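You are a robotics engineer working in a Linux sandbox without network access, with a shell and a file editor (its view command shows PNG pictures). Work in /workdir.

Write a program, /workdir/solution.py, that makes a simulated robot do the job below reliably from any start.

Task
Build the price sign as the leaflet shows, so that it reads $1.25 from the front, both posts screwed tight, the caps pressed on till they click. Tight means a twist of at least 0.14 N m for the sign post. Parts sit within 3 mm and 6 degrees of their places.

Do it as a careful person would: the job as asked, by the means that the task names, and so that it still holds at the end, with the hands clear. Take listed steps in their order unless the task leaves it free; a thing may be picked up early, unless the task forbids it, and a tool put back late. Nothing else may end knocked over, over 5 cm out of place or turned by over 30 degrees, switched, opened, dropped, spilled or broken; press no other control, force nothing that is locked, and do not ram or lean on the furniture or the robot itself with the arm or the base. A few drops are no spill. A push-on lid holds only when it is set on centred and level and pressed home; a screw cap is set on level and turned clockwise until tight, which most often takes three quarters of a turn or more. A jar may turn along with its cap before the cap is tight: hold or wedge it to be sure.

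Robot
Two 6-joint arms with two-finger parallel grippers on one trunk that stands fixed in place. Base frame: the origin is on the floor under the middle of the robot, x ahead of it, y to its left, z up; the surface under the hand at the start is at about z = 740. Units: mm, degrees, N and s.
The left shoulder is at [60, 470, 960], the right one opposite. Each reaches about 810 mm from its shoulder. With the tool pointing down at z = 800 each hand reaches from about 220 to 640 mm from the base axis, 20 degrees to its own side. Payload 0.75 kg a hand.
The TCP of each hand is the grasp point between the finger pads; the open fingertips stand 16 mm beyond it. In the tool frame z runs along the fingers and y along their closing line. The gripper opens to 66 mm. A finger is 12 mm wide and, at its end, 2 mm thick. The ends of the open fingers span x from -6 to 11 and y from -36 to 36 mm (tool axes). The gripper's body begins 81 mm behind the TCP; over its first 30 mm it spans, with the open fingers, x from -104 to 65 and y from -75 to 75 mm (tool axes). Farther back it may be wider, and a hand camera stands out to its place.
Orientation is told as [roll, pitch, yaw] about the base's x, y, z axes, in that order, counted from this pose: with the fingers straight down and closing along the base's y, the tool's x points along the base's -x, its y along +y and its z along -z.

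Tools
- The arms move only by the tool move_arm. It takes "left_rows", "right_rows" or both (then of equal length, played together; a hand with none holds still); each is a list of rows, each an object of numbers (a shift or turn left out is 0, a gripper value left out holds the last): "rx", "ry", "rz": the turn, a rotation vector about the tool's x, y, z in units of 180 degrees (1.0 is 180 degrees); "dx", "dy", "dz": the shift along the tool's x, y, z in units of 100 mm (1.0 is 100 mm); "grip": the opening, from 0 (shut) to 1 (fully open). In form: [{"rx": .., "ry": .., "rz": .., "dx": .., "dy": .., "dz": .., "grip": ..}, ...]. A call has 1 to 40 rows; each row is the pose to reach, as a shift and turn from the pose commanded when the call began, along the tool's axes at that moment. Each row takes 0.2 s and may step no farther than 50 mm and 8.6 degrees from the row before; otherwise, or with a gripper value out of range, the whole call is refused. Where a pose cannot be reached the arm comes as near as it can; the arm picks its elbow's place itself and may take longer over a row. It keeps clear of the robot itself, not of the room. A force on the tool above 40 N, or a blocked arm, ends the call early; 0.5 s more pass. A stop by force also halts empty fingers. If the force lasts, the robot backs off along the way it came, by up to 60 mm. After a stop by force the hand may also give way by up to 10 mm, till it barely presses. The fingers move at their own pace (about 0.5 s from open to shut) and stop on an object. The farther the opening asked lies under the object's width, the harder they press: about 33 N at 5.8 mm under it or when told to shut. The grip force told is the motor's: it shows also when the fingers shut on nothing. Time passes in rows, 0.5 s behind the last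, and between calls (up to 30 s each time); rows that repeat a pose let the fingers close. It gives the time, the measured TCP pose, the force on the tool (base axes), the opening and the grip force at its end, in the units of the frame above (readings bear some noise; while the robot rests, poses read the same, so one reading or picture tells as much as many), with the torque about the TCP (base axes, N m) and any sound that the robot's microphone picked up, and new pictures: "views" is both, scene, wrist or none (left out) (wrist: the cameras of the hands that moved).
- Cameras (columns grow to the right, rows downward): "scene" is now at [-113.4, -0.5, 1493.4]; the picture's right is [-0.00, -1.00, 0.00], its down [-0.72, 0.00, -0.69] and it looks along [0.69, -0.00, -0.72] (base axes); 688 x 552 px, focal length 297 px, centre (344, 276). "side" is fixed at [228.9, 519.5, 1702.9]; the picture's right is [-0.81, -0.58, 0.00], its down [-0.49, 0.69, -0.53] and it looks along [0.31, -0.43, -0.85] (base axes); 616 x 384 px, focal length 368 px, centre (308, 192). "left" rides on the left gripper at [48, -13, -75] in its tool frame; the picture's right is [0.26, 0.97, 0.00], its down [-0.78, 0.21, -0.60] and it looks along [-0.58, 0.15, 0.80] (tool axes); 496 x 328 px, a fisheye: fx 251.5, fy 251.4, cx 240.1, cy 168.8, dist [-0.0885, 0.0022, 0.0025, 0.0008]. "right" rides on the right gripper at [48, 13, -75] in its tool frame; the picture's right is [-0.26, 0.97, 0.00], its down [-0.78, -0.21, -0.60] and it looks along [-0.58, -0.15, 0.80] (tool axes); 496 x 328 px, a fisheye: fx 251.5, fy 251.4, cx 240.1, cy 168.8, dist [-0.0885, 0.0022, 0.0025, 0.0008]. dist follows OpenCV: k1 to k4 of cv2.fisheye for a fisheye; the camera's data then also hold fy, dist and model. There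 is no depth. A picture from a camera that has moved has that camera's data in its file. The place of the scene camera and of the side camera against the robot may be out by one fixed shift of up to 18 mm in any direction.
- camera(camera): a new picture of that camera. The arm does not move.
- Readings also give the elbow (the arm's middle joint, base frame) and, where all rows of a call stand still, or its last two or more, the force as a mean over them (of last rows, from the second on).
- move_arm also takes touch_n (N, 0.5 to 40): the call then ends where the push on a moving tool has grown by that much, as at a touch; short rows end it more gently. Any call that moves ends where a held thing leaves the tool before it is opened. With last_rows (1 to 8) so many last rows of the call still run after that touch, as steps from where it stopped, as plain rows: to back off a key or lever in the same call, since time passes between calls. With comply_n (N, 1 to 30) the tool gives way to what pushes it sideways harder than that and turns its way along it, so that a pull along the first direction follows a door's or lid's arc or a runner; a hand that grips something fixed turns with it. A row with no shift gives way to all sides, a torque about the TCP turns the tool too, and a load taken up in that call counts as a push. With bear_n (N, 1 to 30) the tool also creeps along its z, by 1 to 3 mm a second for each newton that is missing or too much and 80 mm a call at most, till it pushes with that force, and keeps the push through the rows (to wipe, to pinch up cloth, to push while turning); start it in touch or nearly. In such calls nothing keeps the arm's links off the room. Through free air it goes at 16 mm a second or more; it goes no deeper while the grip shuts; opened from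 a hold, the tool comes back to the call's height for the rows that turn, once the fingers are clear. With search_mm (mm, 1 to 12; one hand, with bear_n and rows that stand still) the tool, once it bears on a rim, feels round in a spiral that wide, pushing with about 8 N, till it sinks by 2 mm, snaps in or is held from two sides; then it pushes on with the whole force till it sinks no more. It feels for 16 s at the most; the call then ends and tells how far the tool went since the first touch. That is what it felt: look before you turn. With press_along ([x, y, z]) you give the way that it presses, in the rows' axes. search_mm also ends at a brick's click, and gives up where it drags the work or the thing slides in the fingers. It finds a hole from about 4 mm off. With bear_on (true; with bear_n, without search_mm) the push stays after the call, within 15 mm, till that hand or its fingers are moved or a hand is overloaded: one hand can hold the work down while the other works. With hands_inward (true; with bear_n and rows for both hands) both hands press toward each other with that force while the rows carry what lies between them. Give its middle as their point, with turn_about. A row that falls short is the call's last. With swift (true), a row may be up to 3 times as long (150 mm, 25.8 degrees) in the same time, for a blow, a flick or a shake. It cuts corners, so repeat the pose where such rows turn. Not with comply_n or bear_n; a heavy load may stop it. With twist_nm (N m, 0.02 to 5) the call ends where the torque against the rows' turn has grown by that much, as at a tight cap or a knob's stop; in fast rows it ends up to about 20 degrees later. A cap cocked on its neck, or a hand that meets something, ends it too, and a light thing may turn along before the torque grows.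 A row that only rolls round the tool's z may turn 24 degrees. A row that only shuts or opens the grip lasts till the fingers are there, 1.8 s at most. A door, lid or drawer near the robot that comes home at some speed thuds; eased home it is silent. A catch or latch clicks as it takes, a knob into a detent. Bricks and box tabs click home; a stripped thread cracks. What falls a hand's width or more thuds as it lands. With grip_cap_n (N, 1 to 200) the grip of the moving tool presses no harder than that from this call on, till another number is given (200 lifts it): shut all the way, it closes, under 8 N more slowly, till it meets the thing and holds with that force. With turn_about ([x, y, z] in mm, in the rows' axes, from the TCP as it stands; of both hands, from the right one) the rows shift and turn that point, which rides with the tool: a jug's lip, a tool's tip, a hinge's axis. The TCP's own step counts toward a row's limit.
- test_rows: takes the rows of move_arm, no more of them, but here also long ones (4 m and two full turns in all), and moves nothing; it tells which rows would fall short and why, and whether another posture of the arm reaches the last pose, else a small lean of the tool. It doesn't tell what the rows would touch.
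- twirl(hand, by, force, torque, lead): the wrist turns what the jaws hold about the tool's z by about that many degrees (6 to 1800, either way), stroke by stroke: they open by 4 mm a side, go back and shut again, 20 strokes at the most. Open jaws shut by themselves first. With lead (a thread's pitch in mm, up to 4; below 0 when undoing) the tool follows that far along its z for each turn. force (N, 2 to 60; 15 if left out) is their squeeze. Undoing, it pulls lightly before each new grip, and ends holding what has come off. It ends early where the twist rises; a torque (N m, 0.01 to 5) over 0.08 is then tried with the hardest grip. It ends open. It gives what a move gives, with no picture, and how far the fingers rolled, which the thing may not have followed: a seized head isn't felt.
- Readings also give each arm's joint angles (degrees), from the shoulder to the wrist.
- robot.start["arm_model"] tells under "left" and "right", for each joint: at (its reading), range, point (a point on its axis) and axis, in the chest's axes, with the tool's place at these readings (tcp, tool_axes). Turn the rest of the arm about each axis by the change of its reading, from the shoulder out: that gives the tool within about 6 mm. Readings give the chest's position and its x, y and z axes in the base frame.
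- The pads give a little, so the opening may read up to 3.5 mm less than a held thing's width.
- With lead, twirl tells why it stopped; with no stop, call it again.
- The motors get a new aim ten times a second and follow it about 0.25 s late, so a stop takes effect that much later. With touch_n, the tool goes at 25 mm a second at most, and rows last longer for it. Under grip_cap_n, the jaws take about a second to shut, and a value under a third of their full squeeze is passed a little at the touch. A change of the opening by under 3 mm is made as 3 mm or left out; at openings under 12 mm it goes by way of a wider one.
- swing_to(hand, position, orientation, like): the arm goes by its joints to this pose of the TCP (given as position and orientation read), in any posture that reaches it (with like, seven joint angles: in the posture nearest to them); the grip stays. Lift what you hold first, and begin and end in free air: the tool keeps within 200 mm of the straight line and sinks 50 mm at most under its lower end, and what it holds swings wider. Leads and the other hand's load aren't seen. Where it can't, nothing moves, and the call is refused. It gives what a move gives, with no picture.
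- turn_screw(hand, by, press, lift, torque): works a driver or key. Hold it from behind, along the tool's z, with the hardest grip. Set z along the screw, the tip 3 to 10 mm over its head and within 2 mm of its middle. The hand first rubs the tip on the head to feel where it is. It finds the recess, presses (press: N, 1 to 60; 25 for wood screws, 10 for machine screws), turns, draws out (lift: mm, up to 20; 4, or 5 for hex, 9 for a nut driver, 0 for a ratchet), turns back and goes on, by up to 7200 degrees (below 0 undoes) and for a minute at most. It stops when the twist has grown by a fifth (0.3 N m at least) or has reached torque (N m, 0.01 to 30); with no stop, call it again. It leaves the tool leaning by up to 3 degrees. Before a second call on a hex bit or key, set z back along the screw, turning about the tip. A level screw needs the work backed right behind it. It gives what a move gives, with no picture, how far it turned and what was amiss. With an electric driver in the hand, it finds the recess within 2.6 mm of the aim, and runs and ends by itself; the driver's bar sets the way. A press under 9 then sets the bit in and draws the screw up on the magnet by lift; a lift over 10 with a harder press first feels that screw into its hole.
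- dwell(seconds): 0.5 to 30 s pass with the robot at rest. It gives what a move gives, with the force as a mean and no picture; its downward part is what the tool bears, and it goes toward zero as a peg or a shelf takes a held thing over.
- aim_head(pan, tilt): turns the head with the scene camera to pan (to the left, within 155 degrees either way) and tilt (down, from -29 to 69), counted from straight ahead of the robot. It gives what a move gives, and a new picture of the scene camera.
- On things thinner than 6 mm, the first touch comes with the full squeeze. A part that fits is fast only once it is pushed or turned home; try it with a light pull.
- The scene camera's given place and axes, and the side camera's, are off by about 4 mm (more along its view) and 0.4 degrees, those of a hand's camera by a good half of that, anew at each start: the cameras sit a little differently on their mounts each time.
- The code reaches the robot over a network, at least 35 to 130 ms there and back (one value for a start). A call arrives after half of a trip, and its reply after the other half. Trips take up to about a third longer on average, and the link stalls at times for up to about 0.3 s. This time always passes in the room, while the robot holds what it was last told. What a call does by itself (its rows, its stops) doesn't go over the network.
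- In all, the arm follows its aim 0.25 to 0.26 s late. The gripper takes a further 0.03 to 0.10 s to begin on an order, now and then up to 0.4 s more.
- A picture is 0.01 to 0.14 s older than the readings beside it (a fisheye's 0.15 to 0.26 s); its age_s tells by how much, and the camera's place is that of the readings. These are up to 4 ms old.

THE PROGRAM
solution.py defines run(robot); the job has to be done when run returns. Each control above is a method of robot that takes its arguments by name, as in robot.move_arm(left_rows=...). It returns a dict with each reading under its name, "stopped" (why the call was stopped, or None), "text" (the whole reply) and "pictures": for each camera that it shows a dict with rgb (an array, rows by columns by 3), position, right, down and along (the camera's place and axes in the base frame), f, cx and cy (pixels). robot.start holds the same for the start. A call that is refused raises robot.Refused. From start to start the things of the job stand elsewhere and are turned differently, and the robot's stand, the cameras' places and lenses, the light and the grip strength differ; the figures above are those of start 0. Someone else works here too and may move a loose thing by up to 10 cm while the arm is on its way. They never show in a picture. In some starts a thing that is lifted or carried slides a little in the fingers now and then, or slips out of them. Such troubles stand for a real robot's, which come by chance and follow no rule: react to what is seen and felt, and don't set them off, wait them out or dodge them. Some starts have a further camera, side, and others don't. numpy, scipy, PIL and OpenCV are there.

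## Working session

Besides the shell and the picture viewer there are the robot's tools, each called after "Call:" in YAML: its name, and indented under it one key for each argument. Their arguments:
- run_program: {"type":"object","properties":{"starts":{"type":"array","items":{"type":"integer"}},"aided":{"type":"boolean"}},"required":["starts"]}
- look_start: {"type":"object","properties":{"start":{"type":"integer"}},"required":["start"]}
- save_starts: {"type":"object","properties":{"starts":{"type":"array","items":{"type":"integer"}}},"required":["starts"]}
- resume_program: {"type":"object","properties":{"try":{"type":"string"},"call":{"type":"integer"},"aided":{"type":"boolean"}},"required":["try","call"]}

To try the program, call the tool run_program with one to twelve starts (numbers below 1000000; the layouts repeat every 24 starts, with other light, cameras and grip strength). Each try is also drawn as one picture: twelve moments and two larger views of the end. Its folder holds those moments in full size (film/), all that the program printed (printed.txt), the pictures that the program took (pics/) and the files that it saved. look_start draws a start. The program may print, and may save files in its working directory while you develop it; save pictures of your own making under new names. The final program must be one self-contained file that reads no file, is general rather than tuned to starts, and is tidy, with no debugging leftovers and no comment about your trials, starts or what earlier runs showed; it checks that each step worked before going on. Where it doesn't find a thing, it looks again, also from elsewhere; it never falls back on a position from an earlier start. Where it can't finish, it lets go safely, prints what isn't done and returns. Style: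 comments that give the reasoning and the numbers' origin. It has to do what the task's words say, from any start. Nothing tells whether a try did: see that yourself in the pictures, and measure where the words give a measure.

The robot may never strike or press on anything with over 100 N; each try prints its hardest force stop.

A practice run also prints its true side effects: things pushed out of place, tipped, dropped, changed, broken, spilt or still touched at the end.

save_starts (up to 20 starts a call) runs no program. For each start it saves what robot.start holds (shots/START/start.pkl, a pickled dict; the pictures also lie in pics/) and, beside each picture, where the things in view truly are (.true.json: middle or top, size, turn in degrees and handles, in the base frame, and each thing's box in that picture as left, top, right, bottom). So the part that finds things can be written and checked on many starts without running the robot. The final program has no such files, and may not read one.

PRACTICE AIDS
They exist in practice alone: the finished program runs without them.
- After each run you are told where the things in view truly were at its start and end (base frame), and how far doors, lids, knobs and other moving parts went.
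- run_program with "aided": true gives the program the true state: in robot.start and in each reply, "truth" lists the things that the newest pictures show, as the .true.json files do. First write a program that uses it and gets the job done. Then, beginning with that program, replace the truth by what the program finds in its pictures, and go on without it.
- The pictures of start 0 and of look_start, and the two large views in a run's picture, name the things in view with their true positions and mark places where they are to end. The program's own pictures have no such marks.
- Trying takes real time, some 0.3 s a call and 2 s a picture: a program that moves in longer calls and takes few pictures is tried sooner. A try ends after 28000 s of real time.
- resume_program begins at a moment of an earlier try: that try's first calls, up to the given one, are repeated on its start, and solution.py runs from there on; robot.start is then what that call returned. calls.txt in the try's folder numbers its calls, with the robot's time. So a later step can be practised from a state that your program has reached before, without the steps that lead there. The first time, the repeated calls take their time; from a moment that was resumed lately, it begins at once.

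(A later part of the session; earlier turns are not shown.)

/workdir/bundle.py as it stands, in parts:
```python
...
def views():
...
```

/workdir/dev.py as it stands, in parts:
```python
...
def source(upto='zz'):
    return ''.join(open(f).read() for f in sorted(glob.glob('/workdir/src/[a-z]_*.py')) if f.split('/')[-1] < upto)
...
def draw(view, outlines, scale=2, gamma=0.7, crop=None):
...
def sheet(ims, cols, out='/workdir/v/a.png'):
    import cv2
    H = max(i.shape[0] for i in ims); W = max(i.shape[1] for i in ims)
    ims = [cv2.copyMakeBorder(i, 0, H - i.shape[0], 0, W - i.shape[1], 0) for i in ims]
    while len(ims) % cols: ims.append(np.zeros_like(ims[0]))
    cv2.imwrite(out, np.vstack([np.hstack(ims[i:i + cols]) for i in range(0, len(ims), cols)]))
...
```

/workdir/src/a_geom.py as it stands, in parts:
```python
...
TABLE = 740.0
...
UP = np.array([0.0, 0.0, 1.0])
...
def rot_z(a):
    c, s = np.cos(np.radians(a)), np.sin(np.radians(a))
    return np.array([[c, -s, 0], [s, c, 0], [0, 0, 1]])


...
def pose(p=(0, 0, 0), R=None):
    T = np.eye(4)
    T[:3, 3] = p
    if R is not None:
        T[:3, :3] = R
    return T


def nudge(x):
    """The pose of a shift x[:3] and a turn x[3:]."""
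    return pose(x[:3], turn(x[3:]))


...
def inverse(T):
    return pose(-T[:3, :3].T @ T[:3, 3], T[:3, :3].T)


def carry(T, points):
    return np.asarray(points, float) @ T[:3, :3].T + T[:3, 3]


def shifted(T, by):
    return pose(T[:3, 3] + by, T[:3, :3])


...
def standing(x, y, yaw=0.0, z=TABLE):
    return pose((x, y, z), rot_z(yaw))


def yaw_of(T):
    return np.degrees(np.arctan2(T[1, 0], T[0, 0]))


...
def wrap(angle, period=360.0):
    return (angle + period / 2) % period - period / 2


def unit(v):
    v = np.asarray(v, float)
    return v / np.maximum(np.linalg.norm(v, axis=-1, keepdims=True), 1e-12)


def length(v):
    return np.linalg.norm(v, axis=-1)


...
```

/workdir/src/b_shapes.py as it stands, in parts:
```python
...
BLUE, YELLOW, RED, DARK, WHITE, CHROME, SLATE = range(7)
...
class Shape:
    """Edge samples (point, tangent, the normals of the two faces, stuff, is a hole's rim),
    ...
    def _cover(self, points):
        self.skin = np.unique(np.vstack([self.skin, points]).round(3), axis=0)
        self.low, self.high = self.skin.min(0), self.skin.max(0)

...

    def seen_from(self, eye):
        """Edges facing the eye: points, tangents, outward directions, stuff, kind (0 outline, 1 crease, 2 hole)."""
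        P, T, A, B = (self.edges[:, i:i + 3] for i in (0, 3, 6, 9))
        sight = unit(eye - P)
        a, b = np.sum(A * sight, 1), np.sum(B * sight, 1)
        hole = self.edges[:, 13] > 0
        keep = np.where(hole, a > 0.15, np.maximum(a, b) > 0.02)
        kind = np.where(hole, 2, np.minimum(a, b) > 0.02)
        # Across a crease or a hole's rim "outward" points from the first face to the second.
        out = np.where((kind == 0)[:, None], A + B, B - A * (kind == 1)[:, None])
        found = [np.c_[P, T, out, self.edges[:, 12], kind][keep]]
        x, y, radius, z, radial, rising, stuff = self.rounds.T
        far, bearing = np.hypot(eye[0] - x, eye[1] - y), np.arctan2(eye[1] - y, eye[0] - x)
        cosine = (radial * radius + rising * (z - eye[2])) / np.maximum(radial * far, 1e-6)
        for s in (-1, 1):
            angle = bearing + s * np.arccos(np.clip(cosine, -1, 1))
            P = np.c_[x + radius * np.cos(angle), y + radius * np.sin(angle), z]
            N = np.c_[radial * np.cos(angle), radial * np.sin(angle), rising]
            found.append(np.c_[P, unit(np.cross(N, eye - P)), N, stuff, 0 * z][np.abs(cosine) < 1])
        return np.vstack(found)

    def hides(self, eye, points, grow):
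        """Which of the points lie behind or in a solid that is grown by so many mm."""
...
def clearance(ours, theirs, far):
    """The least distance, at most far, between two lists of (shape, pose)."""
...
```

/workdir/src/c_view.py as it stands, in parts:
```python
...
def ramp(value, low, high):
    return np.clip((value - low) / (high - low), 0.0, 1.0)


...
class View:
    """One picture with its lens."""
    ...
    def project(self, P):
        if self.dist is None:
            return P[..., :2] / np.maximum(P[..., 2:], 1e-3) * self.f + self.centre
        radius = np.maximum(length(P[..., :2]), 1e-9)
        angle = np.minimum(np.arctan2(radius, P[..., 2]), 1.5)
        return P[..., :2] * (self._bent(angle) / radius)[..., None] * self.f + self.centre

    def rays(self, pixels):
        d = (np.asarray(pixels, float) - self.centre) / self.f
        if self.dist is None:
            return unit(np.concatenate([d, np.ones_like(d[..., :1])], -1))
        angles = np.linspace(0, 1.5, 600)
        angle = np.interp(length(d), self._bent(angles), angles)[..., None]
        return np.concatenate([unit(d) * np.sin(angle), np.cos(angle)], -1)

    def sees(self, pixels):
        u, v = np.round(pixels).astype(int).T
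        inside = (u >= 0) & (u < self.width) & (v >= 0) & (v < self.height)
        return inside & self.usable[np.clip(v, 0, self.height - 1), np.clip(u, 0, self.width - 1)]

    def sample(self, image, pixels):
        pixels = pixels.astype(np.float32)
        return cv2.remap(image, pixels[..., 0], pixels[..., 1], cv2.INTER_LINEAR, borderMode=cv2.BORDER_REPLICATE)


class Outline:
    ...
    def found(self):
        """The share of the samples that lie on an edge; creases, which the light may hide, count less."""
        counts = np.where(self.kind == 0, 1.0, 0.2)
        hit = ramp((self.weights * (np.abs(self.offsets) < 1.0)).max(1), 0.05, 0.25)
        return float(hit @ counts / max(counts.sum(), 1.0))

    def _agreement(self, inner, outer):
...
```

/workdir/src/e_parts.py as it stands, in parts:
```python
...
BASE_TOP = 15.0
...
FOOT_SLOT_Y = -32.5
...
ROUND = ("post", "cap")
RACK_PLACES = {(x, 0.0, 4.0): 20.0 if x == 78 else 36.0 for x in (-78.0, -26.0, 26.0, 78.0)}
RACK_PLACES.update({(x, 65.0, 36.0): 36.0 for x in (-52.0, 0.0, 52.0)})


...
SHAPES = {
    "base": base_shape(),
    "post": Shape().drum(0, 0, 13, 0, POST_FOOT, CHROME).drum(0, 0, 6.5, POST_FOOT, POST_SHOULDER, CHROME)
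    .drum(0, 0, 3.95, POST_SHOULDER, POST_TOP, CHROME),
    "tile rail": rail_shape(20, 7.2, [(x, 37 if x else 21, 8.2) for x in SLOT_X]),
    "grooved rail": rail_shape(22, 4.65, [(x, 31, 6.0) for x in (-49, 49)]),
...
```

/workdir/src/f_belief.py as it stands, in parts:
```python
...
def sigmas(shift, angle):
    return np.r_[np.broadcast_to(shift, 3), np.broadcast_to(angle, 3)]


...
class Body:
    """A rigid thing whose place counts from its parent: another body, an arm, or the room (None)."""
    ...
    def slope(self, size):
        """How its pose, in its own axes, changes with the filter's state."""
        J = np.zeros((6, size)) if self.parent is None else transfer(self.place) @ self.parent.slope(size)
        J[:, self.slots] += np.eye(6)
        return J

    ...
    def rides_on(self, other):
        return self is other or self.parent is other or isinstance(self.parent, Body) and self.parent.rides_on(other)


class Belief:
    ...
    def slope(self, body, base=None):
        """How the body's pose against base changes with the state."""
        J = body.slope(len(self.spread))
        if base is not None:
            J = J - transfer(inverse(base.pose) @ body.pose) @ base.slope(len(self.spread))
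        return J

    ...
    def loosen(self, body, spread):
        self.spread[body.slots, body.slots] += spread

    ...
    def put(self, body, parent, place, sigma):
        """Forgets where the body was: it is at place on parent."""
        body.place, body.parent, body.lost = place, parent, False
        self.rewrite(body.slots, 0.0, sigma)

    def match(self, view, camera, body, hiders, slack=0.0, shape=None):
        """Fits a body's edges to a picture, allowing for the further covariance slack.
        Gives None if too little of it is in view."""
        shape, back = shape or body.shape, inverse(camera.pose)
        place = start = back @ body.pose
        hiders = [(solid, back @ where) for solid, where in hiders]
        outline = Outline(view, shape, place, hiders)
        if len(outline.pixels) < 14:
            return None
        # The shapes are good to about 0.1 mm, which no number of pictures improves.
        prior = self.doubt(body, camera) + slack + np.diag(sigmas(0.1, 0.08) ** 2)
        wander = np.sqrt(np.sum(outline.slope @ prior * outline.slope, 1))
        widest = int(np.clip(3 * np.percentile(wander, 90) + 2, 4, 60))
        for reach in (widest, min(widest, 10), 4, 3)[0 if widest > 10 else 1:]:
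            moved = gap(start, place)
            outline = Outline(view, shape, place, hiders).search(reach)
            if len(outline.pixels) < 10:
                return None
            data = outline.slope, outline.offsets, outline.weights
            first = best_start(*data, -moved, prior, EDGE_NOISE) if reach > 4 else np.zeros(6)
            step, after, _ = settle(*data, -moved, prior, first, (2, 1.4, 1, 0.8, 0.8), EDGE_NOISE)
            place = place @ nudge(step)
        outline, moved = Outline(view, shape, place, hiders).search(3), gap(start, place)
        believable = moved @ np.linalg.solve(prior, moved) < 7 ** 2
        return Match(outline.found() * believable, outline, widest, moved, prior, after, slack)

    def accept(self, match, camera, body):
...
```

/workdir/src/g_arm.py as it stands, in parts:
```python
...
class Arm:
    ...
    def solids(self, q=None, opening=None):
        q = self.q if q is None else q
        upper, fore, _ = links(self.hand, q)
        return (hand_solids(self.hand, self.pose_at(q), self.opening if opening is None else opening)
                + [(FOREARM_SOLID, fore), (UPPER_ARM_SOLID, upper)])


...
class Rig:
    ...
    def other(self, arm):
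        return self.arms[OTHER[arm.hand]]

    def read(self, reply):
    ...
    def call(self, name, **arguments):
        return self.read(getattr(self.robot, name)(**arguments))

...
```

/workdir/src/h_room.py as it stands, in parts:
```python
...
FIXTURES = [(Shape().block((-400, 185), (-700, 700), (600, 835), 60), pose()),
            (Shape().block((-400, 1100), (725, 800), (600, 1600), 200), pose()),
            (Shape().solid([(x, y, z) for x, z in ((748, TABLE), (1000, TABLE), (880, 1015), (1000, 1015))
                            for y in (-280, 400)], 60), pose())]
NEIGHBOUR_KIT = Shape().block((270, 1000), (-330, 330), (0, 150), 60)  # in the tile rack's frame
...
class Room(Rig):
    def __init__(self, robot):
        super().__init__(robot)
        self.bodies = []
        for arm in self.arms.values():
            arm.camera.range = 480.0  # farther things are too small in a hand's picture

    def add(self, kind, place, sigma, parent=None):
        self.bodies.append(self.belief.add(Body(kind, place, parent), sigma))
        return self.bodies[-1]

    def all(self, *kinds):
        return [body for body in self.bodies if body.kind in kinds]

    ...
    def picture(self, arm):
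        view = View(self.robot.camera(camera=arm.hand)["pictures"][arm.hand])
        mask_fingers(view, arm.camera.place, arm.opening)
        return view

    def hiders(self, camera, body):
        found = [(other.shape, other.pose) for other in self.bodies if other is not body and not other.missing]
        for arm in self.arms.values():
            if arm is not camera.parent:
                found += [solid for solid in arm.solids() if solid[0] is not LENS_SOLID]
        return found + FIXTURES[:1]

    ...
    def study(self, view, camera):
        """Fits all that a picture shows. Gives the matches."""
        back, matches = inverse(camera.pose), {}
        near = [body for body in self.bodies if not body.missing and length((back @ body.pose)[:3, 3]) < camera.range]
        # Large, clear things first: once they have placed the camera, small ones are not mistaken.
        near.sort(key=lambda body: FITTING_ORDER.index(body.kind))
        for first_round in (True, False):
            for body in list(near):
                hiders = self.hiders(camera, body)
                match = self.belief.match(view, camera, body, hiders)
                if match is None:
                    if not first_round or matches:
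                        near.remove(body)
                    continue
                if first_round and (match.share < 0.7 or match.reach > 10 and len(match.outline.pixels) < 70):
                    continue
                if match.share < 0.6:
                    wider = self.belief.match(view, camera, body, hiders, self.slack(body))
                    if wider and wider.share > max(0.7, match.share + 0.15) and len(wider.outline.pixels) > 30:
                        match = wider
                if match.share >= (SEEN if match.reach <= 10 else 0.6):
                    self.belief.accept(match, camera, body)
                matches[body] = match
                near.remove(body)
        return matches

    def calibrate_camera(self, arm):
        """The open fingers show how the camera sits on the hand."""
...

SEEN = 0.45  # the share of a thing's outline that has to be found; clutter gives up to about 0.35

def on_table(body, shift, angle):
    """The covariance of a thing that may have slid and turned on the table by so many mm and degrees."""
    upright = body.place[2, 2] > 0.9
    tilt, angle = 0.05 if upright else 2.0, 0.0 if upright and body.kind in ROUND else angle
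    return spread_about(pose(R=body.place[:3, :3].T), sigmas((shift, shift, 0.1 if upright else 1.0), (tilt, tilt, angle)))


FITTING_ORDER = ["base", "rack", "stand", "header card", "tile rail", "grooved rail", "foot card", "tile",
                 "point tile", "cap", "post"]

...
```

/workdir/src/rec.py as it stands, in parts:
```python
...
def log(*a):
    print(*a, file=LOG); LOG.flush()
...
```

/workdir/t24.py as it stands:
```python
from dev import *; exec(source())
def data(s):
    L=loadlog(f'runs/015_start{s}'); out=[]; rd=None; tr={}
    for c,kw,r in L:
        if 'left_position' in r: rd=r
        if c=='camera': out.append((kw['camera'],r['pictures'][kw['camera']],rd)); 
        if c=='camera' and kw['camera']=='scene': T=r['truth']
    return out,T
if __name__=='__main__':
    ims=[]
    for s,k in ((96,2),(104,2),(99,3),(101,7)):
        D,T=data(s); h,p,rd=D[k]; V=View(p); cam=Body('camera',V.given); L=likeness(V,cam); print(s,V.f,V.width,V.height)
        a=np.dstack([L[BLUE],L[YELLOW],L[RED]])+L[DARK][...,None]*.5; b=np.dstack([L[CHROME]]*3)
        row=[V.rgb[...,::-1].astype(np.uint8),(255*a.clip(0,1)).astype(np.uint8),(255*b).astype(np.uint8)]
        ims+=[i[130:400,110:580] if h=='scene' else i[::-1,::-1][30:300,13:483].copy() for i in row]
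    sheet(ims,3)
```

```bash
cd /workdir; python - <<'E'
h='src/h_room.py'
s=open(h).read()
s=s.replace('''        for arm in self.arms.values():
            arm.camera.range = 480.0  # farther things are too small in a hand's picture
''','').replace('< camera.range]','< NEAR]').replace('''SEEN = 0.45  #''','''NEAR = 480.0  # farther things are too small in a picture to be measured
SEEN = 0.45  #''')
open(h,'w').write(s)

b='src/b_shapes.py'
s=open(b).read()
s=s.replace('''    def seen_from(self, eye):''','''    def join(self, other, at):
        """Takes on another shape that has only straight edges, shifted to at."""
        self.edges = np.vstack([self.edges, other.edges + np.r_[at, np.zeros(11)]])
        self.hulls += [np.c_[faces[:, :3], faces[:, 3] - faces[:, :3] @ at] for faces in other.hulls]
        self._cover(other.skin + at)
        return self

    def seen_from(self, eye):''')
open(b,'w').write(s)

e='src/e_parts.py'
s=open(e).read()
s=s.replace('''RACK_PLACES = {(x, 0.0, 4.0): 20.0 if x == 78 else 36.0 for x in (-78.0, -26.0, 26.0, 78.0)}
RACK_PLACES.update({(x, 65.0, 36.0): 36.0 for x in (-52.0, 0.0, 52.0)})
''','''# What stands in the two holders: the tiles in their rack, of which one slot is narrow, and the cards in their stand.
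CONTENTS = {"rack": [("point tile" if x == 78 else "tile", (x, 0, 4)) for x in (-78, -26, 26, 78)]
            + [("tile", (x, 65, 36)) for x in (-52, 0, 52)],
            "stand": [("header card", (0, 22, 4.5)), ("foot card", (0, -22, 4.5))]}
''')
open(e,'w').write(s)
E
cat > src/i_finding.py <<'E'
# ---------------------------------------------------------------------------
# Finding things: colours say where a thing may be, its edges whether it is there.
# ---------------------------------------------------------------------------

# The table between the robot's deck, the leaflets, the neighbouring kit and the wall.
TABLE_GRID = np.array(list(itertools.product(np.arange(205, 745, 4.0), np.arange(-480, 700, 4.0), [TABLE])))


def likeness(view, camera):
    """For each stuff a picture that tells from 0 to 1 how much a pixel looks like it.
    Colours count against the table's, which takes out the light's strength and cast."""
    pixels = view.project(carry(inverse(camera.pose), TABLE_GRID[::23]))
    u, v = np.round(pixels[view.sees(pixels)]).astype(int).T
    smooth = cv2.GaussianBlur(view.rgb, (0, 0), 0.8) + 8
    table = smooth[v, u][smooth[v, u, 0] > 1.1 * smooth[v, u, 2]]  # wood is the only large thing redder than blue
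    r, g, b = np.log(smooth / (np.median(table, 0) if len(table) else 128)).transpose(2, 0, 1)
    blue, red, yellow = ramp(b - r, 0.65, 0.95), ramp(r - g, 0.25, 0.55), ramp(g - b, 0.3, 0.6)
    grey = np.maximum(ramp(b - r, 0.1, 0.25) * ramp(-r, 0.1, 0.3), ramp(-g, 0.55, 0.85))
    return {BLUE: blue, RED: red, YELLOW: yellow, WHITE: ramp(b, 0.2, 0.4) * (1 - blue), DARK: grey * (1 - blue) * (1 - red)}


def covered(view, camera, small, large):
    """The pixels on which these solids are seen, with a margin."""
    mask, back = np.zeros((view.height, view.width), np.uint8), inverse(camera.pose)
    for shape, place in small:
        points = carry(back @ place, shape.skin)
        points = points[unit(points)[:, 2] > 0.3]
        if len(points):
            cv2.fillConvexPoly(mask, cv2.convexHull(np.round(view.project(points)).astype(np.int32)), 1)
    rows, columns = np.mgrid[0:view.height:4, 0:view.width:4]
    far = view.rays(np.c_[columns.ravel(), rows.ravel()] + 1.5) * 2000
    for shape, place in large:
        there = inverse(back @ place)
        hidden = shape.hides(there[:3, 3], carry(there, far), 0).reshape(rows.shape)
        mask |= np.kron(hidden, np.ones((4, 4), np.uint8))[:view.height, :view.width]
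    return (cv2.dilate(mask, np.ones((5, 5), np.uint8)) > 0) | ~view.usable


UNSEEN = 0.3  # what a hidden point counts, between the 0 of a wrong look and the 1 of the right one


def peaks(scores, places, most):
    """The best few (score, place) that lie apart."""
    found = []
    while len(found) < most and scores.max(initial=0) > 0.42:
        found.append((scores.max(), places[scores.argmax()]))
        scores = np.where(length(places - found[-1][1]) < 25, 0, scores)
    return found


def colour_sightings(view, camera, like, hidden, points, rests, grid, most):
    """The few (score, pose) at which a thing's points fall best on its colour. rests are the ways in which
    it may lie at the origin, grid the places to try."""
    back = inverse(camera.pose)
    image = cv2.GaussianBlur(np.where(hidden, UNSEEN, like).astype(np.float32), (0, 0), 0.8)
    wide = cv2.dilate(image, np.ones((7, 7), np.uint8))

    def values(image, P):
        P = carry(back, P)
        return np.where(P[..., 2] > 20, view.sample(image, view.project(P)), UNSEEN).mean(1)

    found, kept = [], []
    for rest in rests:
        turned = carry(rest, points)
        places = grid[np.concatenate([values(wide, part[:, None] + turned[:6]) > 0.5 for part in np.array_split(grid, 4)])]
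        if len(places):
            places = places[::len(places) // 8000 + 1]
            found += [(score, shifted(rest, at)) for score, at in peaks(values(image, places[:, None] + turned), places, most)]
    for score, place in sorted(found, key=lambda item: -item[0]):
        if len(kept) < most and all(length(carry(place, points) - carry(other, points)).mean() > 12 for _, other in kept):
            kept.append((score, place))
    return kept


def post_sightings(view, camera, hidden, grid, most):
    """Chrome has no colour of its own: the few (score, pose) at which a post's sides fall best on edges."""
    level = np.log(cv2.GaussianBlur(view.rgb, (0, 0), 0.7) + 12)
    du, dv = (cv2.Sobel(level, cv2.CV_32F, *order, scale=1 / 8) for order in ((1, 0), (0, 1)))
    # For each of twelve directions, where an edge runs that way rather than across it.
    edges = np.array([cv2.dilate(ramp(length(c * du + s * dv) - 1.5 * length(c * dv - s * du), 0.005, 0.04), np.ones((2, 2)))
                      for c, s in zip(np.cos(np.arange(12) * np.pi / 12), np.sin(np.arange(12) * np.pi / 12))])
    edges[:, hidden] = UNSEEN
    back = inverse(camera.pose)
    grid = grid[view.sees(view.project(carry(back, grid + 20 * UP))) & (carry(back, grid)[:, 2] > 20)]
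    side, scores = unit(np.cross(UP, grid - camera.pose[:3, 3])), np.zeros(len(grid))
    rows = SHAPES["post"].rounds[::4, 2:4]
    for radius, z in rows:
        ends = [view.project(carry(back, grid + s * radius * side + z * UP)) for s in (-1, 1)]
        direction = np.round(np.arctan2(*(ends[1] - ends[0]).T[::-1]) * 12 / np.pi).astype(int) % 12
        for u, v in (np.ceil(end).astype(int).T for end in ends):
            scores += edges[direction, v.clip(0, view.height - 1), u.clip(0, view.width - 1)] / (2 * len(rows))
    return [(score, pose(at)) for score, at in peaks(scores, grid, most)]


def scattered(points):
    return np.random.default_rng(0).permutation(points)[:90]


def turns(angles, rest=pose()):
    return [pose(R=rot_z(angle)) @ rest for angle in angles]


def filled(holder):
    shape = Shape().join(SHAPES[holder], (0, 0, 0))
    for kind, at in CONTENTS[holder]:
        shape.join(SHAPES[kind], at)
    return shape


FILLED = {holder: filled(holder) for holder in CONTENTS}
# For each kind: its stuff, points that show this stuff, and how it may stand on the table.
# The rack and the stand, which face the robot, are known by the plain rims of the tiles and of the red card in them.
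LOOKS = {
    "rack": (YELLOW, scattered([np.add(at, (0.84 * x, -3, z)) for kind, at in CONTENTS["rack"]
                                for x in (SHAPES[kind].low[0], SHAPES[kind].high[0]) for z in range(18, 72, 9)]),
             turns(range(-130, -49, 4))),
    "stand": (RED, scattered([(x, 20, z) for x in range(-88, 89, 11)
                              for z in (21 if abs(x) > 70 else 74 - 14 * (x / 95) ** 2, 81 - 14 * (x / 95) ** 2)]),
              turns(range(-130, -49, 8))),
    "base": (BLUE, scattered(SHAPES["base"].skin * 0.96), turns(range(0, 180, 4))),
    "tile rail": (DARK, scattered(SHAPES["tile rail"].skin * (1, 0.8, 0.9)), turns(range(0, 180, 3))),
    "grooved rail": (DARK, scattered(SHAPES["grooved rail"].skin * (1, 0.8, 0.9)), turns(range(0, 180, 3))),
    "cap": (RED, scattered(SHAPES["cap"].skin * 0.8), turns([0])),
    "post": (CHROME, None, None),
}
# The stuffs for which each kind could be taken.
MISTAKEN = {"base": (DARK,), "rack": (DARK,), "stand": (DARK,), "tile rail": (DARK,), "grooved rail": (DARK,),
            "tile": (YELLOW, DARK), "point tile": (YELLOW, DARK), "cap": (RED,), "header card": (RED, WHITE, DARK),
            "foot card": (WHITE, DARK), "post": (CHROME,)}
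# Slots that tell the base's front from its back, and the tile rail from the grooved one: points in the
# slots, and the steps from there to points that are plain on either.
MARKS = {"base": ([(x, FOOT_SLOT_Y, BASE_TOP - 1) for x in range(-14, 15, 4)], [(0, -2 * FOOT_SLOT_Y, 0)]),
         "tile rail": ([(x, 0, 19) for x in (-86, -80, -74, -4, 4, 74, 80, 86)], [(0, -7.5, 1), (0, 7.5, 1)])}


def in_sight(view, camera, points, hiders):
    """The pixels of points in the room, and which of them the picture shows."""
    P = carry(inverse(camera.pose), points)
    pixels = view.project(P)
    seen = (P[:, 2] > 5) & view.sees(pixels)
    for shape, place in hiders:
        back = inverse(place)
        seen[seen] = ~shape.hides(carry(back, camera.pose[:3, 3]), carry(back, points[seen]), 0.5)
    return pixels, seen


def slot_contrast(view, camera, kind, place, hiders):
    """How much darker, as a logarithm, a base's or rail's marks are than plain; None if they are hidden."""
    points, steps = MARKS["base" if kind == "base" else "tile rail"]
    points = np.add(points, (0, 0, 2 * (kind == "grooved rail")))
    levels, seen = [], True
    for step in [(0, 0, 0)] + steps:
        pixels, shown = in_sight(view, camera, carry(place, points + step), hiders)
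        levels.append(np.log(view.sample(view.rgb, pixels[None])[0].mean(1) + 8))
        seen = seen & shown
    return float(np.mean((np.mean(levels[1:], 0) - levels[0])[seen])) if np.sum(seen) >= 4 else None


class Finding(Room):
    def __init__(self, robot):
        super().__init__(robot)
        self.head = None

    def expect(self, kind):
        """A thing of the kit that is yet to be found."""
        body = self.add(kind, pose(), np.zeros(6))
        body.lost = True
        for part, at in CONTENTS.get(kind, ()):
            self.add(part, pose(at), sigmas((2, 1, 0.6) if kind == "stand" else (0.5, 0.4, 0.3), (1.5, 0.4, 0.5)), body)
        return body

    def overview(self):
        view = View(self.robot.camera(camera="scene")["pictures"]["scene"])
        if self.head is None:
            self.head = self.belief.add(Body("camera", view.given), sigmas(9.0, 0.4))
        return view, self.head

    def lay(self, body, place, shift, angle):
        """The body lies on the table at place, give or take so many mm and degrees."""
        self.belief.put(body, None, place, np.zeros(6))
        self.belief.loosen(body, on_table(body, shift, angle))

    def sightings(self, body, view, camera):
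        stuff, points, rests = LOOKS[body.kind]
        known = [other for other in self.bodies if not other.missing]
        small = [(other.shape, other.pose) for other in known if stuff in MISTAKEN[other.kind]]
        small += [solid for arm in self.arms.values() if arm is not camera.parent for solid in arm.solids()]
        hidden = covered(view, camera, small, FIXTURES + [(NEIGHBOUR_KIT, rack.pose) for rack in known if rack.kind == "rack"])
        if stuff == CHROME:
            return post_sightings(view, camera, hidden, TABLE_GRID, 6)
        view.likeness = view.likeness or likeness(view, camera)
        return colour_sightings(view, camera, view.likeness[stuff], hidden, points, rests, TABLE_GRID, 5)

    def search(self, body, view, camera):
        """Looks for a lost body all over one picture."""
        hiders, shape = self.hiders(camera, body), FILLED.get(body.kind)
        old, finds = (body.parent, body.place), []
        for score, place in self.sightings(body, view, camera):
            self.lay(body, place, *((15.0, 6.0) if body.kind == "stand" else (5.0, 3.0)))
            match = self.belief.match(view, camera, body, hiders, shape=shape)
            # A far cap is too small for its edges to tell; chrome, which has only edges, must show them well.
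            share = match.share if match else score * (body.kind == "cap")
            if share > (0.76 if body.kind == "post" else 0.5) and share + score > 1.1:
                place = self.made_out(body, place @ nudge(match.moved) if match else place, view, camera, hiders)
                finds += [] if place is None else [(share + score, place)]
        if not finds:
            self.belief.put(body, *old, sigmas(3.0, 3.0))
            body.lost = True
            return False
        place = max(finds, key=lambda find: find[0])[1]
        body.place, body.checked = place, False
        self.lay(body, standing(*place[:2, 3], yaw_of(place)), 10.0 + length(place[:3, 3] - camera.pose[:3, 3]) / 200, 2.5)
        match = self.belief.match(view, camera, body, hiders, shape=shape)
        if match and match.share > 0.5:
            self.belief.accept(match, camera, body)
        return True

    def made_out(self, body, place, view, camera, hiders):
        """The pose of a find, a base's turned to have its slot in front; None if the find stands in another thing
        or is the other rail."""
        others = [(other.shape, other.pose) for other in self.bodies if not other.missing and not other.rides_on(body)]
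        if clearance([(body.shape, place)], others, 1) < -4:
            return None
        if body.kind != "base" and not body.kind.endswith("rail"):
            return place
        contrast = slot_contrast(view, camera, body.kind, place, hiders)
        if contrast is None:
            return None
        if body.kind == "base":
            return place @ pose(R=rot_z(180 * (contrast < 0))) if abs(contrast) > 0.15 else None
        # The tile rail's slots are darker by 0.7 and more; the grooved rail is plain there to within 0.1.
        return place if (contrast > 0.35) == (body.kind == "tile rail") else None

    def review(self, views):
        """Fits all that the pictures (view, camera) show, and notes which loose things are no longer where they were.
        Gives for each body in view the best share of its outline that was found."""
        shares, plain = {}, set()
        for view, camera in views:
            for body, match in self.study(view, camera).items():
                shares[body] = max(match.share, shares.get(body, 0.0))
                plain |= {body} if len(match.outline.pixels) > (18 if body.kind == "cap" else 45) else set()
        for body in plain:
            body.checked |= shares[body] > (0.68 if body.kind == "post" else 0.55)
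            if body.parent is None and shares[body] < (0.25 if body.checked else 0.5):
                body.lost = True
        return shares

    def look(self, *arms):
        self.call("dwell", seconds=0.5)  # the pictures are a quarter of a second old
        self.views = [(self.picture(arm), arm.camera) for arm in arms]
        return self.review(self.views)

    def search_all(self, views):
        for kind in LOOKS:
            for body in self.all(kind):
                # The red card would pass for a cap.
                if body.lost and not (kind == "cap" and self.all("stand")[0].lost):
                    any(self.search(body, *view) for view in views)


E
python - <<'E'
h='/workdir/src/h_room.py'
s=open(h).read()
assert 'def look' not in s
E
cat > t26.py <<'E'
from t24 import *
KINDS = {'sign base': 'base', 'sign post': 'post', 'post cap': 'cap', 'tile rail': 'tile rail', 'grooved rail': 'grooved rail'}
class Stub:
    def __init__(s,rd): s.start=rd
def err(R,T):
    out=[]
    for b in R.bodies:
        k=b.kind; P=b.pose[:2,3]
        if k not in LOOKS: continue
        if b.lost: out.append(k[:2]+' -'); continue
        if k=='rack': e=P-(np.array(next(t['centre'] for t in T if t['name']=='five tile')[:2])-(0,78))
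        elif k=='stand': e=P-(np.array(next(t['centre'] for t in T if t['name']=='red header card')[:2])-(22,0))
        else:
            t0=min((t for t in T if KINDS.get(t['name'])==k),key=lambda t:length(P-t['centre'][:2])); e=P-t0['centre'][:2]
            if k=='base' and abs(wrap(yaw_of(b.pose)-t0['yaw']))>5: e*=999
        out.append('%s%s%.0f'%(k[:2],'=' if b.checked else '?',length(e)))
    return ' '.join(out)
def survey(s,verbose=True,upto=99):
    D,T=data(s); R=Finding(Stub(D[0][2])); views=[]
    for h,p,rd in D[:2]:
        R.robot.camera=lambda camera:{'pictures':{camera:p}}; R.calibrate_camera(R.arms[h])
    for k in ('rack','stand','base','tile rail','grooved rail','cap','cap','post','post'): R.expect(k)
    last=''; t=time.process_time()
    for i,(h,p,rd) in enumerate(D[2:2+upto]):
        R.read(rd); R.robot.camera=lambda camera:{'pictures':{camera:p}}
        V,cam=R.overview() if h=='scene' else (R.picture(R.arms[h]),R.arms[h].camera)
        sh=R.review([(V,cam)]); was=[b.kind for b in R.bodies if b.lost]; R.search_all([(V,cam)]); e=err(R,T); views.append((V,cam.pose.copy()))
        if verbose and (i==6 or was and (i or '-' in e or any(int(x[3:])>25 for x in e.split()))): print(s,i,e,was if i else '','%.0fs'%(time.process_time()-t))
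    return R,views
if __name__=='__main__':
    for s in sys.argv[1:] or range(96,108): survey(int(s))
E
(python t26.py 96 97 98 99 100 101 > /tmp/a.txt 2>&1 & python t26.py 102 103 104 105 106 107 > /tmp/b.txt 2>&1; wait; cat /tmp/a.txt /tmp/b.txt)
```

```text
96 6 ra=7 st=5 ba=7 ti=6 gr=7 ca?4 ca?5 po=6 po=5 [] 16s
97 6 ra=3 st?3 ba=4 ti=3 gr=3 ca?3 ca?4 po=4 po=4 [] 18s
98 6 ra=7 st=8 ba=5 ti=7 gr=6 ca?8 ca?7 po=7 po=5 [] 19s
99 3 ra?6 st?9 ba=7 ti - gr?5 ca?8 ca?10 po?9 po=8 ['tile rail'] 21s
99 4 ra=5 st?9 ba=6 ti - gr=5 ca?7 ca?10 po?8 po=7 ['tile rail'] 26s
99 5 ra=5 st?8 ba=6 ti?5 gr=4 ca?7 ca?9 po?8 po=7 ['tile rail'] 30s
99 6 ra=5 st?7 ba=5 ti?6 gr=5 ca?6 ca?8 po?7 po=6 [] 30s
100 0 ra?5 st?3 ba?2 ti?3 gr?7 ca?2 ca?1 po?3 po -  15s
100 1 ra?2 st?3 ba?2 ti=1 gr?4 ca?2 ca?1 po?2 po - ['post'] 17s
100 2 ra?2 st=6 ba=3 ti=4 gr?4 ca?6 ca?6 po=6 po - ['post'] 18s
100 3 ra?1 st=7 ba=4 ti=4 gr?3 ca?6 ca?6 po=6 po - ['post'] 20s
100 4 ra - st=6 ba=4 ti=4 gr=4 ca?6 ca?5 po=5 po - ['rack', 'post'] 23s
100 5 ra?10 st=9 ba=7 ti=6 gr=8 ca?7 ca?7 po=7 po - ['rack', 'post'] 26s
100 6 ra=10 st=12 ba=10 ti=8 gr=10 ca?10 ca?10 po=10 po - ['post'] 28s
101 6 ra=8 st?10 ba=7 ti=8 gr=8 ca?14 ca?11 po=9 po=9 [] 18s
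102 0 ra?10 st?15 ba?12 ti?10 gr?11 ca?20 ca?16 po - po -  13s
102 1 ra?7 st?11 ba=9 ti?7 gr?7 ca?12 ca?16 po?10 po?9 ['post', 'post'] 16s
102 6 ra=4 st?8 ba=6 ti=5 gr=5 ca?10 ca?7 po=8 po=7 [] 18s
103 6 ra=5 st=7 ba=5 ti=5 gr=4 ca?7 ca?7 po=6 po=5 [] 17s
104 0 ra?13 st?16 ba?15 ti?14 gr?15 ca?19 ca?19 po - po -  17s
104 1 ra?21 st?26 ba?24 ti?21 gr?22 ca?15 ca?5 po - po - ['post', 'post'] 20s
104 2 ra?7 st?10 ba=9 ti?7 gr?8 ca?10 ca?7 po?11 po?11 ['post', 'post'] 23s
104 6 ra=5 st?8 ba=6 ti=3 gr=5 ca?7 ca?4 po=8 po?8 [] 25s
105 6 ra=1 st=3 ba=3 ti=3 gr=1 ca?7 ca?3 po=2 po=4 [] 19s
106 0 ra?13 st?15 ba?13 ti?12 gr?12 ca?12 ca?12 po?15 po -  17s
106 1 ra?12 st=13 ba=11 ti?10 gr?11 ca?11 ca?11 po=11 po?9 ['post'] 19s
106 6 ra=10 st=11 ba=9 ti=9 gr=10 ca?9 ca?9 po=9 po?8 [] 22s
107 6 ra=7 st=6 ba=6 ti=7 gr=5 ca?4 ca?5 po=4 po=6 [] 17s
```

```bash
cd /workdir; cat > t28.py <<'E'
from t26 import *
ims=[]
for s,ks in ((100,(1,2,4)),(99,(3,))):
  for k in ks:
    R,views=survey(s,False,k); D,T=data(s); h,p,rd=D[2+k]; R.read(rd); R.robot.camera=lambda camera:{'pictures':{camera:p}}
    V,cam=R.picture(R.arms[h]),R.arms[h].camera; M=R.study(V,cam)
    print(s,k,[(b.kind,round(m.share,2),len(m.outline.pixels),m.reach) for b,m in M.items()])
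    if s==100 and k<3:
        print([t['centre'] for t in T if t['name']=='sign post']); b=[b for b in R.all('post') if b.lost][0]
        for sc,pl in R.sightings(b,V,cam):
            R.lay(b,pl,5,3); m=R.belief.match(V,cam,b,R.hiders(cam,b)); print('  ',round(sc,2),pl[:2,3],m and round(m.share,2)); b.lost=True
    ims.append(draw(V,[m.outline for m in M.values()],1.5)[::-1,::-1].copy())
sheet(ims,2)
E
python t28.py
```

```text
100 1 [('tile rail', np.float64(0.99), 156, 32), ('foot card', np.float64(0.95), 26, 9), ('cap', np.float64(0.94), 16, 31)]
[[521.0, 245.0, 813.0], [468.0, 251.0, 813.0]]
   1.0 [369. 188.] 0.58
   0.99 [373. 160.] 0.56
   0.99 [365. 220.] 0.63
   0.9 [377. 132.] 0.69
   0.85 [357. 244.] 0.71
   0.76 [389. 108.] 0.64
100 2 [('base', np.float64(0.77), 152, 7), ('stand', np.float64(0.91), 56, 4), ('tile rail', np.float64(0.98), 154, 4), ('foot card', np.float64(1.0), 28, 4), ('cap', np.float64(1.0), 17, 4), ('post', np.float64(0.72), 78, 5), ('cap', np.float64(0.88), 16, 30)]
[[521.0, 245.0, 813.0], [468.0, 251.0, 813.0]]
   1.0 [361. 196.] 0.54
   0.81 [365. 160.] 0.61
   0.79 [565. 188.] 0.27
   0.79 [345. 220.] 0.48
   0.75 [529. 196.] 0.21
   0.75 [505. 204.] 0.21
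100 4 [('grooved rail', np.float64(0.74), 203, 33), ('rack', np.float64(0.07), 157, 7), ('tile', np.float64(0.24), 21, 7), ('tile', np.float64(0.17), 44, 7), ('tile', np.float64(0.35), 19, 8), ('tile', np.float64(0.32), 40, 8), ('tile', np.float64(0.38), 36, 7), ('point tile', np.float64(0.03), 32, 7)]
99 3 [('base', np.float64(0.86), 164, 8), ('cap', np.float64(0.81), 16, 4), ('post', np.float64(0.92), 14, 4), ('tile rail', np.float64(0.49), 208, 4), ('post', np.float64(0.66), 74, 4)]
```

View /workdir/v/a.png

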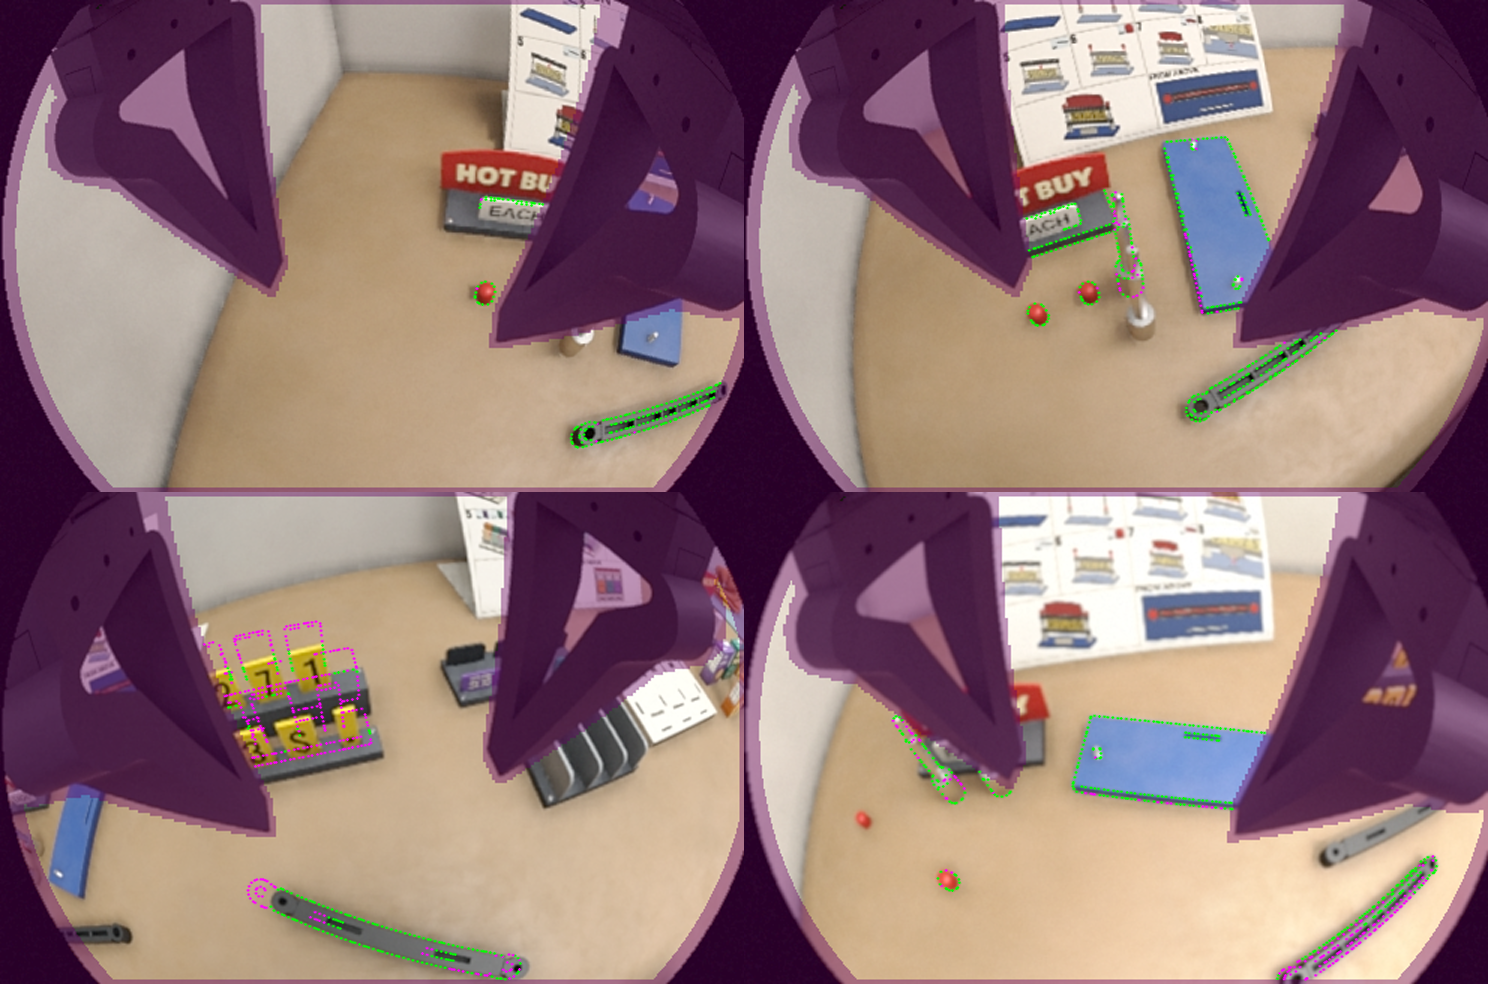

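```bash
cd /workdir; python - <<'E'
def sub(f, a, b):
    s=open(f).read(); assert s.count(a)==1, (f,a,s.count(a)); open(f,'w').write(s.replace(a,b))
sub('src/c_view.py','''        """The share of the samples that lie on an edge; creases, which the light may hide, count less."""''','''        """The share of the samples that lie on an edge. Creases, which the light may hide, count less;
        a long thing that fits but for its ends lies elsewhere."""''')
sub('src/c_view.py','''        return float(hit @ counts / max(counts.sum(), 1.0))
''','''        share, ends = hit @ counts / max(counts.sum(), 1.0), counts * (unit(self.slope[:, :3])[:, 0] ** 2 > 0.4)
        return float(min(share, hit @ ends / ends.sum() + 0.25) if ends.sum() > 8 else share)
''')
sub('src/f_belief.py','''        for reach in (widest, min(widest, 10), 4, 3)[0 if widest > 10 else 1:]:''','''        for reach in [widest] * (1 + (widest > 16)) + [10] * (widest > 10) + [4, 3]:''')
i='src/i_finding.py'
s=open(i).read()
a=s.index('def filled(holder):'); b=s.index('# For each kind: its stuff')
blk=s[a:b]; s=s[:a]+s[b:]
s=s.replace('''"tile rail": (DARK,), "grooved rail": (DARK,),
            "tile": (YELLOW, DARK), "point tile": (YELLOW, DARK), "cap": (RED,), "header card": (RED, WHITE, DARK),
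            "foot card": (WHITE, DARK), "post": (CHROME,)}''','''"tile rail": (DARK, CHROME),
            "grooved rail": (DARK, CHROME), "tile": (YELLOW, DARK, CHROME), "point tile": (YELLOW, DARK, CHROME),
            "cap": (RED,), "header card": (RED, WHITE, DARK), "foot card": (WHITE, DARK), "post": ()}''')
s=s.replace('''            return post_sightings(view, camera, hidden, TABLE_GRID, 6)
''','''            grid = TABLE_GRID
            for other in known:
                at, shape = carry(inverse(other.pose), grid), other.shape
                grid = grid[np.any((at < shape.low - 9) | (at > shape.high + 9), 1)]
            return post_sightings(view, camera, hidden, grid, 8)
''')
open(i,'w').write(s)
s=open('src/e_parts.py').read().rstrip('\n')+'\n\n\n'+blk+'\n\n'
open('src/e_parts.py','w').write(s)
h='src/h_room.py'
sub(h,'''                match = self.belief.match(view, camera, body, hiders)
                if match is None:''','''                match = self.belief.match(view, camera, body, hiders)
                if match and match.reach > 10 and len(self.riders(body)) == len(CONTENTS.get(body.kind, ())) > 0:
                    match = self.belief.match(view, camera, body, self.hiders(camera, body, True), shape=FILLED[body.kind])
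                if match is None:''')
sub(h,'''                if match.share < 0.6:''','''                if match.share < 0.68:''')
sub(h,'''    def hiders(self, camera, body):
        found = [(other.shape, other.pose) for other in self.bodies if other is not body and not other.missing]
''','''    def riders(self, body):
        return [other for other in self.bodies if other.parent is body]

    def hiders(self, camera, body, filled=False):
        found = [(other.shape, other.pose) for other in self.bodies
                 if not (other is body or other.missing or filled and other.parent is body)]
''')
sub(i,'''hiders, shape = self.hiders(camera, body), FILLED.get(body.kind)''','''hiders, shape = self.hiders(camera, body, True), FILLED.get(body.kind)''')
sub(i,'''(0.25 if body.checked else 0.5)''','''(0.25 if body.checked else 0.42)''')
E
(python t26.py 96 97 98 99 100 101 > /tmp/a.txt 2>&1 & python t26.py 102 103 104 105 106 107 > /tmp/b.txt 2>&1; wait; cat /tmp/a.txt /tmp/b.txt)
```

```text
96 6 ra=8 st=5 ba=7 ti=6 gr=7 ca?5 ca?5 po=6 po=5 [] 17s
97 6 ra=3 st?3 ba=4 ti=3 gr=3 ca?3 ca?4 po=3 po=4 [] 16s
98 6 ra=7 st=7 ba=5 ti=7 gr=7 ca?7 ca?7 po=7 po=5 [] 18s
99 6 ra=6 st?7 ba=5 ti=6 gr=5 ca?6 ca?7 po?7 po=6 [] 18s
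100 0 ra?6 st?3 ba?3 ti?4 gr?8 ca?2 ca?1 po?3 po?37  12s
100 2 ra?2 st=5 ba=2 ti=4 gr?5 ca?6 ca?5 po=5 po?4 ['post'] 16s
100 6 ra=4 st=6 ba=3 ti=3 gr=3 ca?6 ca?5 po=5 po=4 [] 18s
101 6 ra=8 st?10 ba=7 ti=8 gr=8 ca?12 ca?10 po=9 po=9 [] 18s
102 6 ra=5 st?9 ba=6 ti=5 gr=5 ca?9 ca?7 po=8 po=7 [] 16s
103 6 ra=5 st=6 ba=5 ti=5 gr=5 ca?6 ca?6 po=6 po=5 [] 16s
104 0 ra?12 st?14 ba?13 ti?12 gr?13 ca?19 ca?15 po?14 po?31  15s
104 6 ra=5 st?6 ba=5 ti=3 gr=4 ca?6 ca?4 po=6 po?22 [] 19s
105 6 ra=1 st=5 ba=3 ti=3 gr=2 ca?6 ca?4 po=3 po=5 [] 16s
106 0 ra?13 st?15 ba?13 ti?12 gr?13 ca?12 ca?12 po?15 po -  14s
106 1 ra?10 st=10 ba=9 ti?9 gr?9 ca?10 ca?10 po=10 po?9 ['post'] 18s
106 6 ra=8 st=9 ba=7 ti=8 gr=8 ca?8 ca?8 po=8 po=7 [] 21s
107 6 ra=7 st=6 ba=6 ti=7 gr=5 ca?5 ca?4 po=4 po=6 [] 17s
```

```bash
cd /workdir; cat > t29.py <<'E'
from t26 import *
def face(view,camera,tile,hiders):
    x,z=np.meshgrid(np.arange(-16,17.),np.arange(69,13,-1.))
    pixels,seen=in_sight(view,camera,carry(tile.pose,np.c_[x.ravel(),-3+0*x.ravel(),z.ravel()]),hiders)
    return view.sample(view.rgb,pixels.reshape(*x.shape,2)),seen.reshape(x.shape)
F=[]
for s in range(96,108):
    R,views=survey(s,False,4); D,T=data(s)
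    for k in (4,5,6):
        h,p,rd=D[2+k]; R.read(rd); R.robot.camera=lambda camera:{'pictures':{camera:p}}
        V,cam=R.picture(R.arms[h]),R.arms[h].camera; R.review([(V,cam)])
        for t,sg in zip(R.all('tile'),'53$271'):
            im,seen=face(V,cam,t,R.hiders(cam,t)); F.append((s,k,sg,im,seen))
pickle.dump(F,open('faces.pkl','wb'))
G=[f for f in F if f[4].mean()>.95]; print(len(G))
sheet([cv2.resize(f[3][...,::-1].astype(np.uint8),None,fx=2,fy=2,interpolation=cv2.INTER_CUBIC) for f in G[:54]],18)
E
python t29.py
```

```text
80
```

View /workdir/v/a.png

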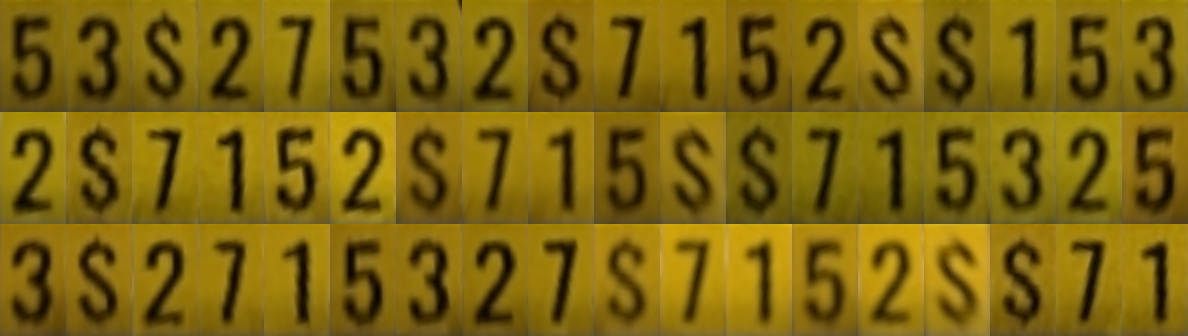

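```bash
cd /workdir; cat > t30.py <<'E'
from dev import *; exec(source())
F=[f for f in pickle.load(open('faces.pkl','rb')) if f[4].mean()>.95]
STROKES = {"$": [(7, 11), (4, 16), (-3, 16), (-7, 11), (-5, 5), (5, -5), (7, -11), (3, -16), (-4, -16), (-7, -11)],
           "1": [(-4, 12), (3, 17), (3, -18)],
           "2": [(-7, 10), (-4, 17), (3, 17), (7, 11), (5, 3), (-6, -13), (-7, -17), (8, -17)],
           "5": [(7, 17), (-6, 17), (-6, 1), (0, 5), (6, 1), (7, -10), (3, -17), (-3, -17), (-7, -10)],
           "3": [(-7, 11), (-3, 17), (4, 17), (7, 9), (0, 1), (7, -7), (5, -16), (-3, -17), (-7, -10)],
           "7": [(-7, 17), (7, 17), (-2, -18)]}
def tmpl(k):
    im=np.zeros((48,26),np.float32); cv2.polylines(im,[np.array(STROKES[k])*(1,-1)+(13,24)],False,1,3); return cv2.GaussianBlur(im,(0,0),1.3)
def dark(im):
    r=np.log(im[...,0]+8); return (np.percentile(r,85,axis=1,keepdims=True)-r).astype(np.float32)
S={}
for s,k,sg,im,seen in F: S.setdefault(sg,[]).append([cv2.matchTemplate(dark(im),tmpl(c),cv2.TM_CCOEFF_NORMED).max() for c in STROKES])
print(list(STROKES))
for sg in STROKES: A=np.array(S[sg]); i=list(STROKES).index(sg); print(sg,len(A),A.mean(0),'min own',A[:,i].min().round(2),'min margin',(A[:,i]-np.delete(A,i,1).max(1)).min().round(2),'max others',A.max(0))
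E
python t30.py
```

```text
['$', '1', '2', '5', '3', '7']
$ 15 [0.91 0.41 0.5  0.78 0.77 0.34] min own 0.9 min margin 0.11 max others [0.93 0.49 0.54 0.81 0.8  0.38]
1 10 [0.42 0.97 0.4  0.38 0.61 0.67] min own 0.96 min margin 0.27 max others [0.44 0.97 0.41 0.4  0.63 0.7 ]
2 16 [0.47 0.36 0.93 0.37 0.65 0.65] min own 0.91 min margin 0.23 max others [0.5  0.4  0.94 0.42 0.68 0.7 ]
5 17 [0.67 0.37 0.38 0.9  0.58 0.28] min own 0.89 min margin 0.21 max others [0.7  0.4  0.42 0.93 0.61 0.32]
3 10 [0.67 0.66 0.66 0.64 0.87 0.54] min own 0.84 min margin 0.17 max others [0.72 0.68 0.69 0.67 0.89 0.57]
7 12 [0.38 0.73 0.55 0.29 0.55 0.93] min own 0.91 min margin 0.17 max others [0.4  0.76 0.57 0.31 0.58 0.94]
```

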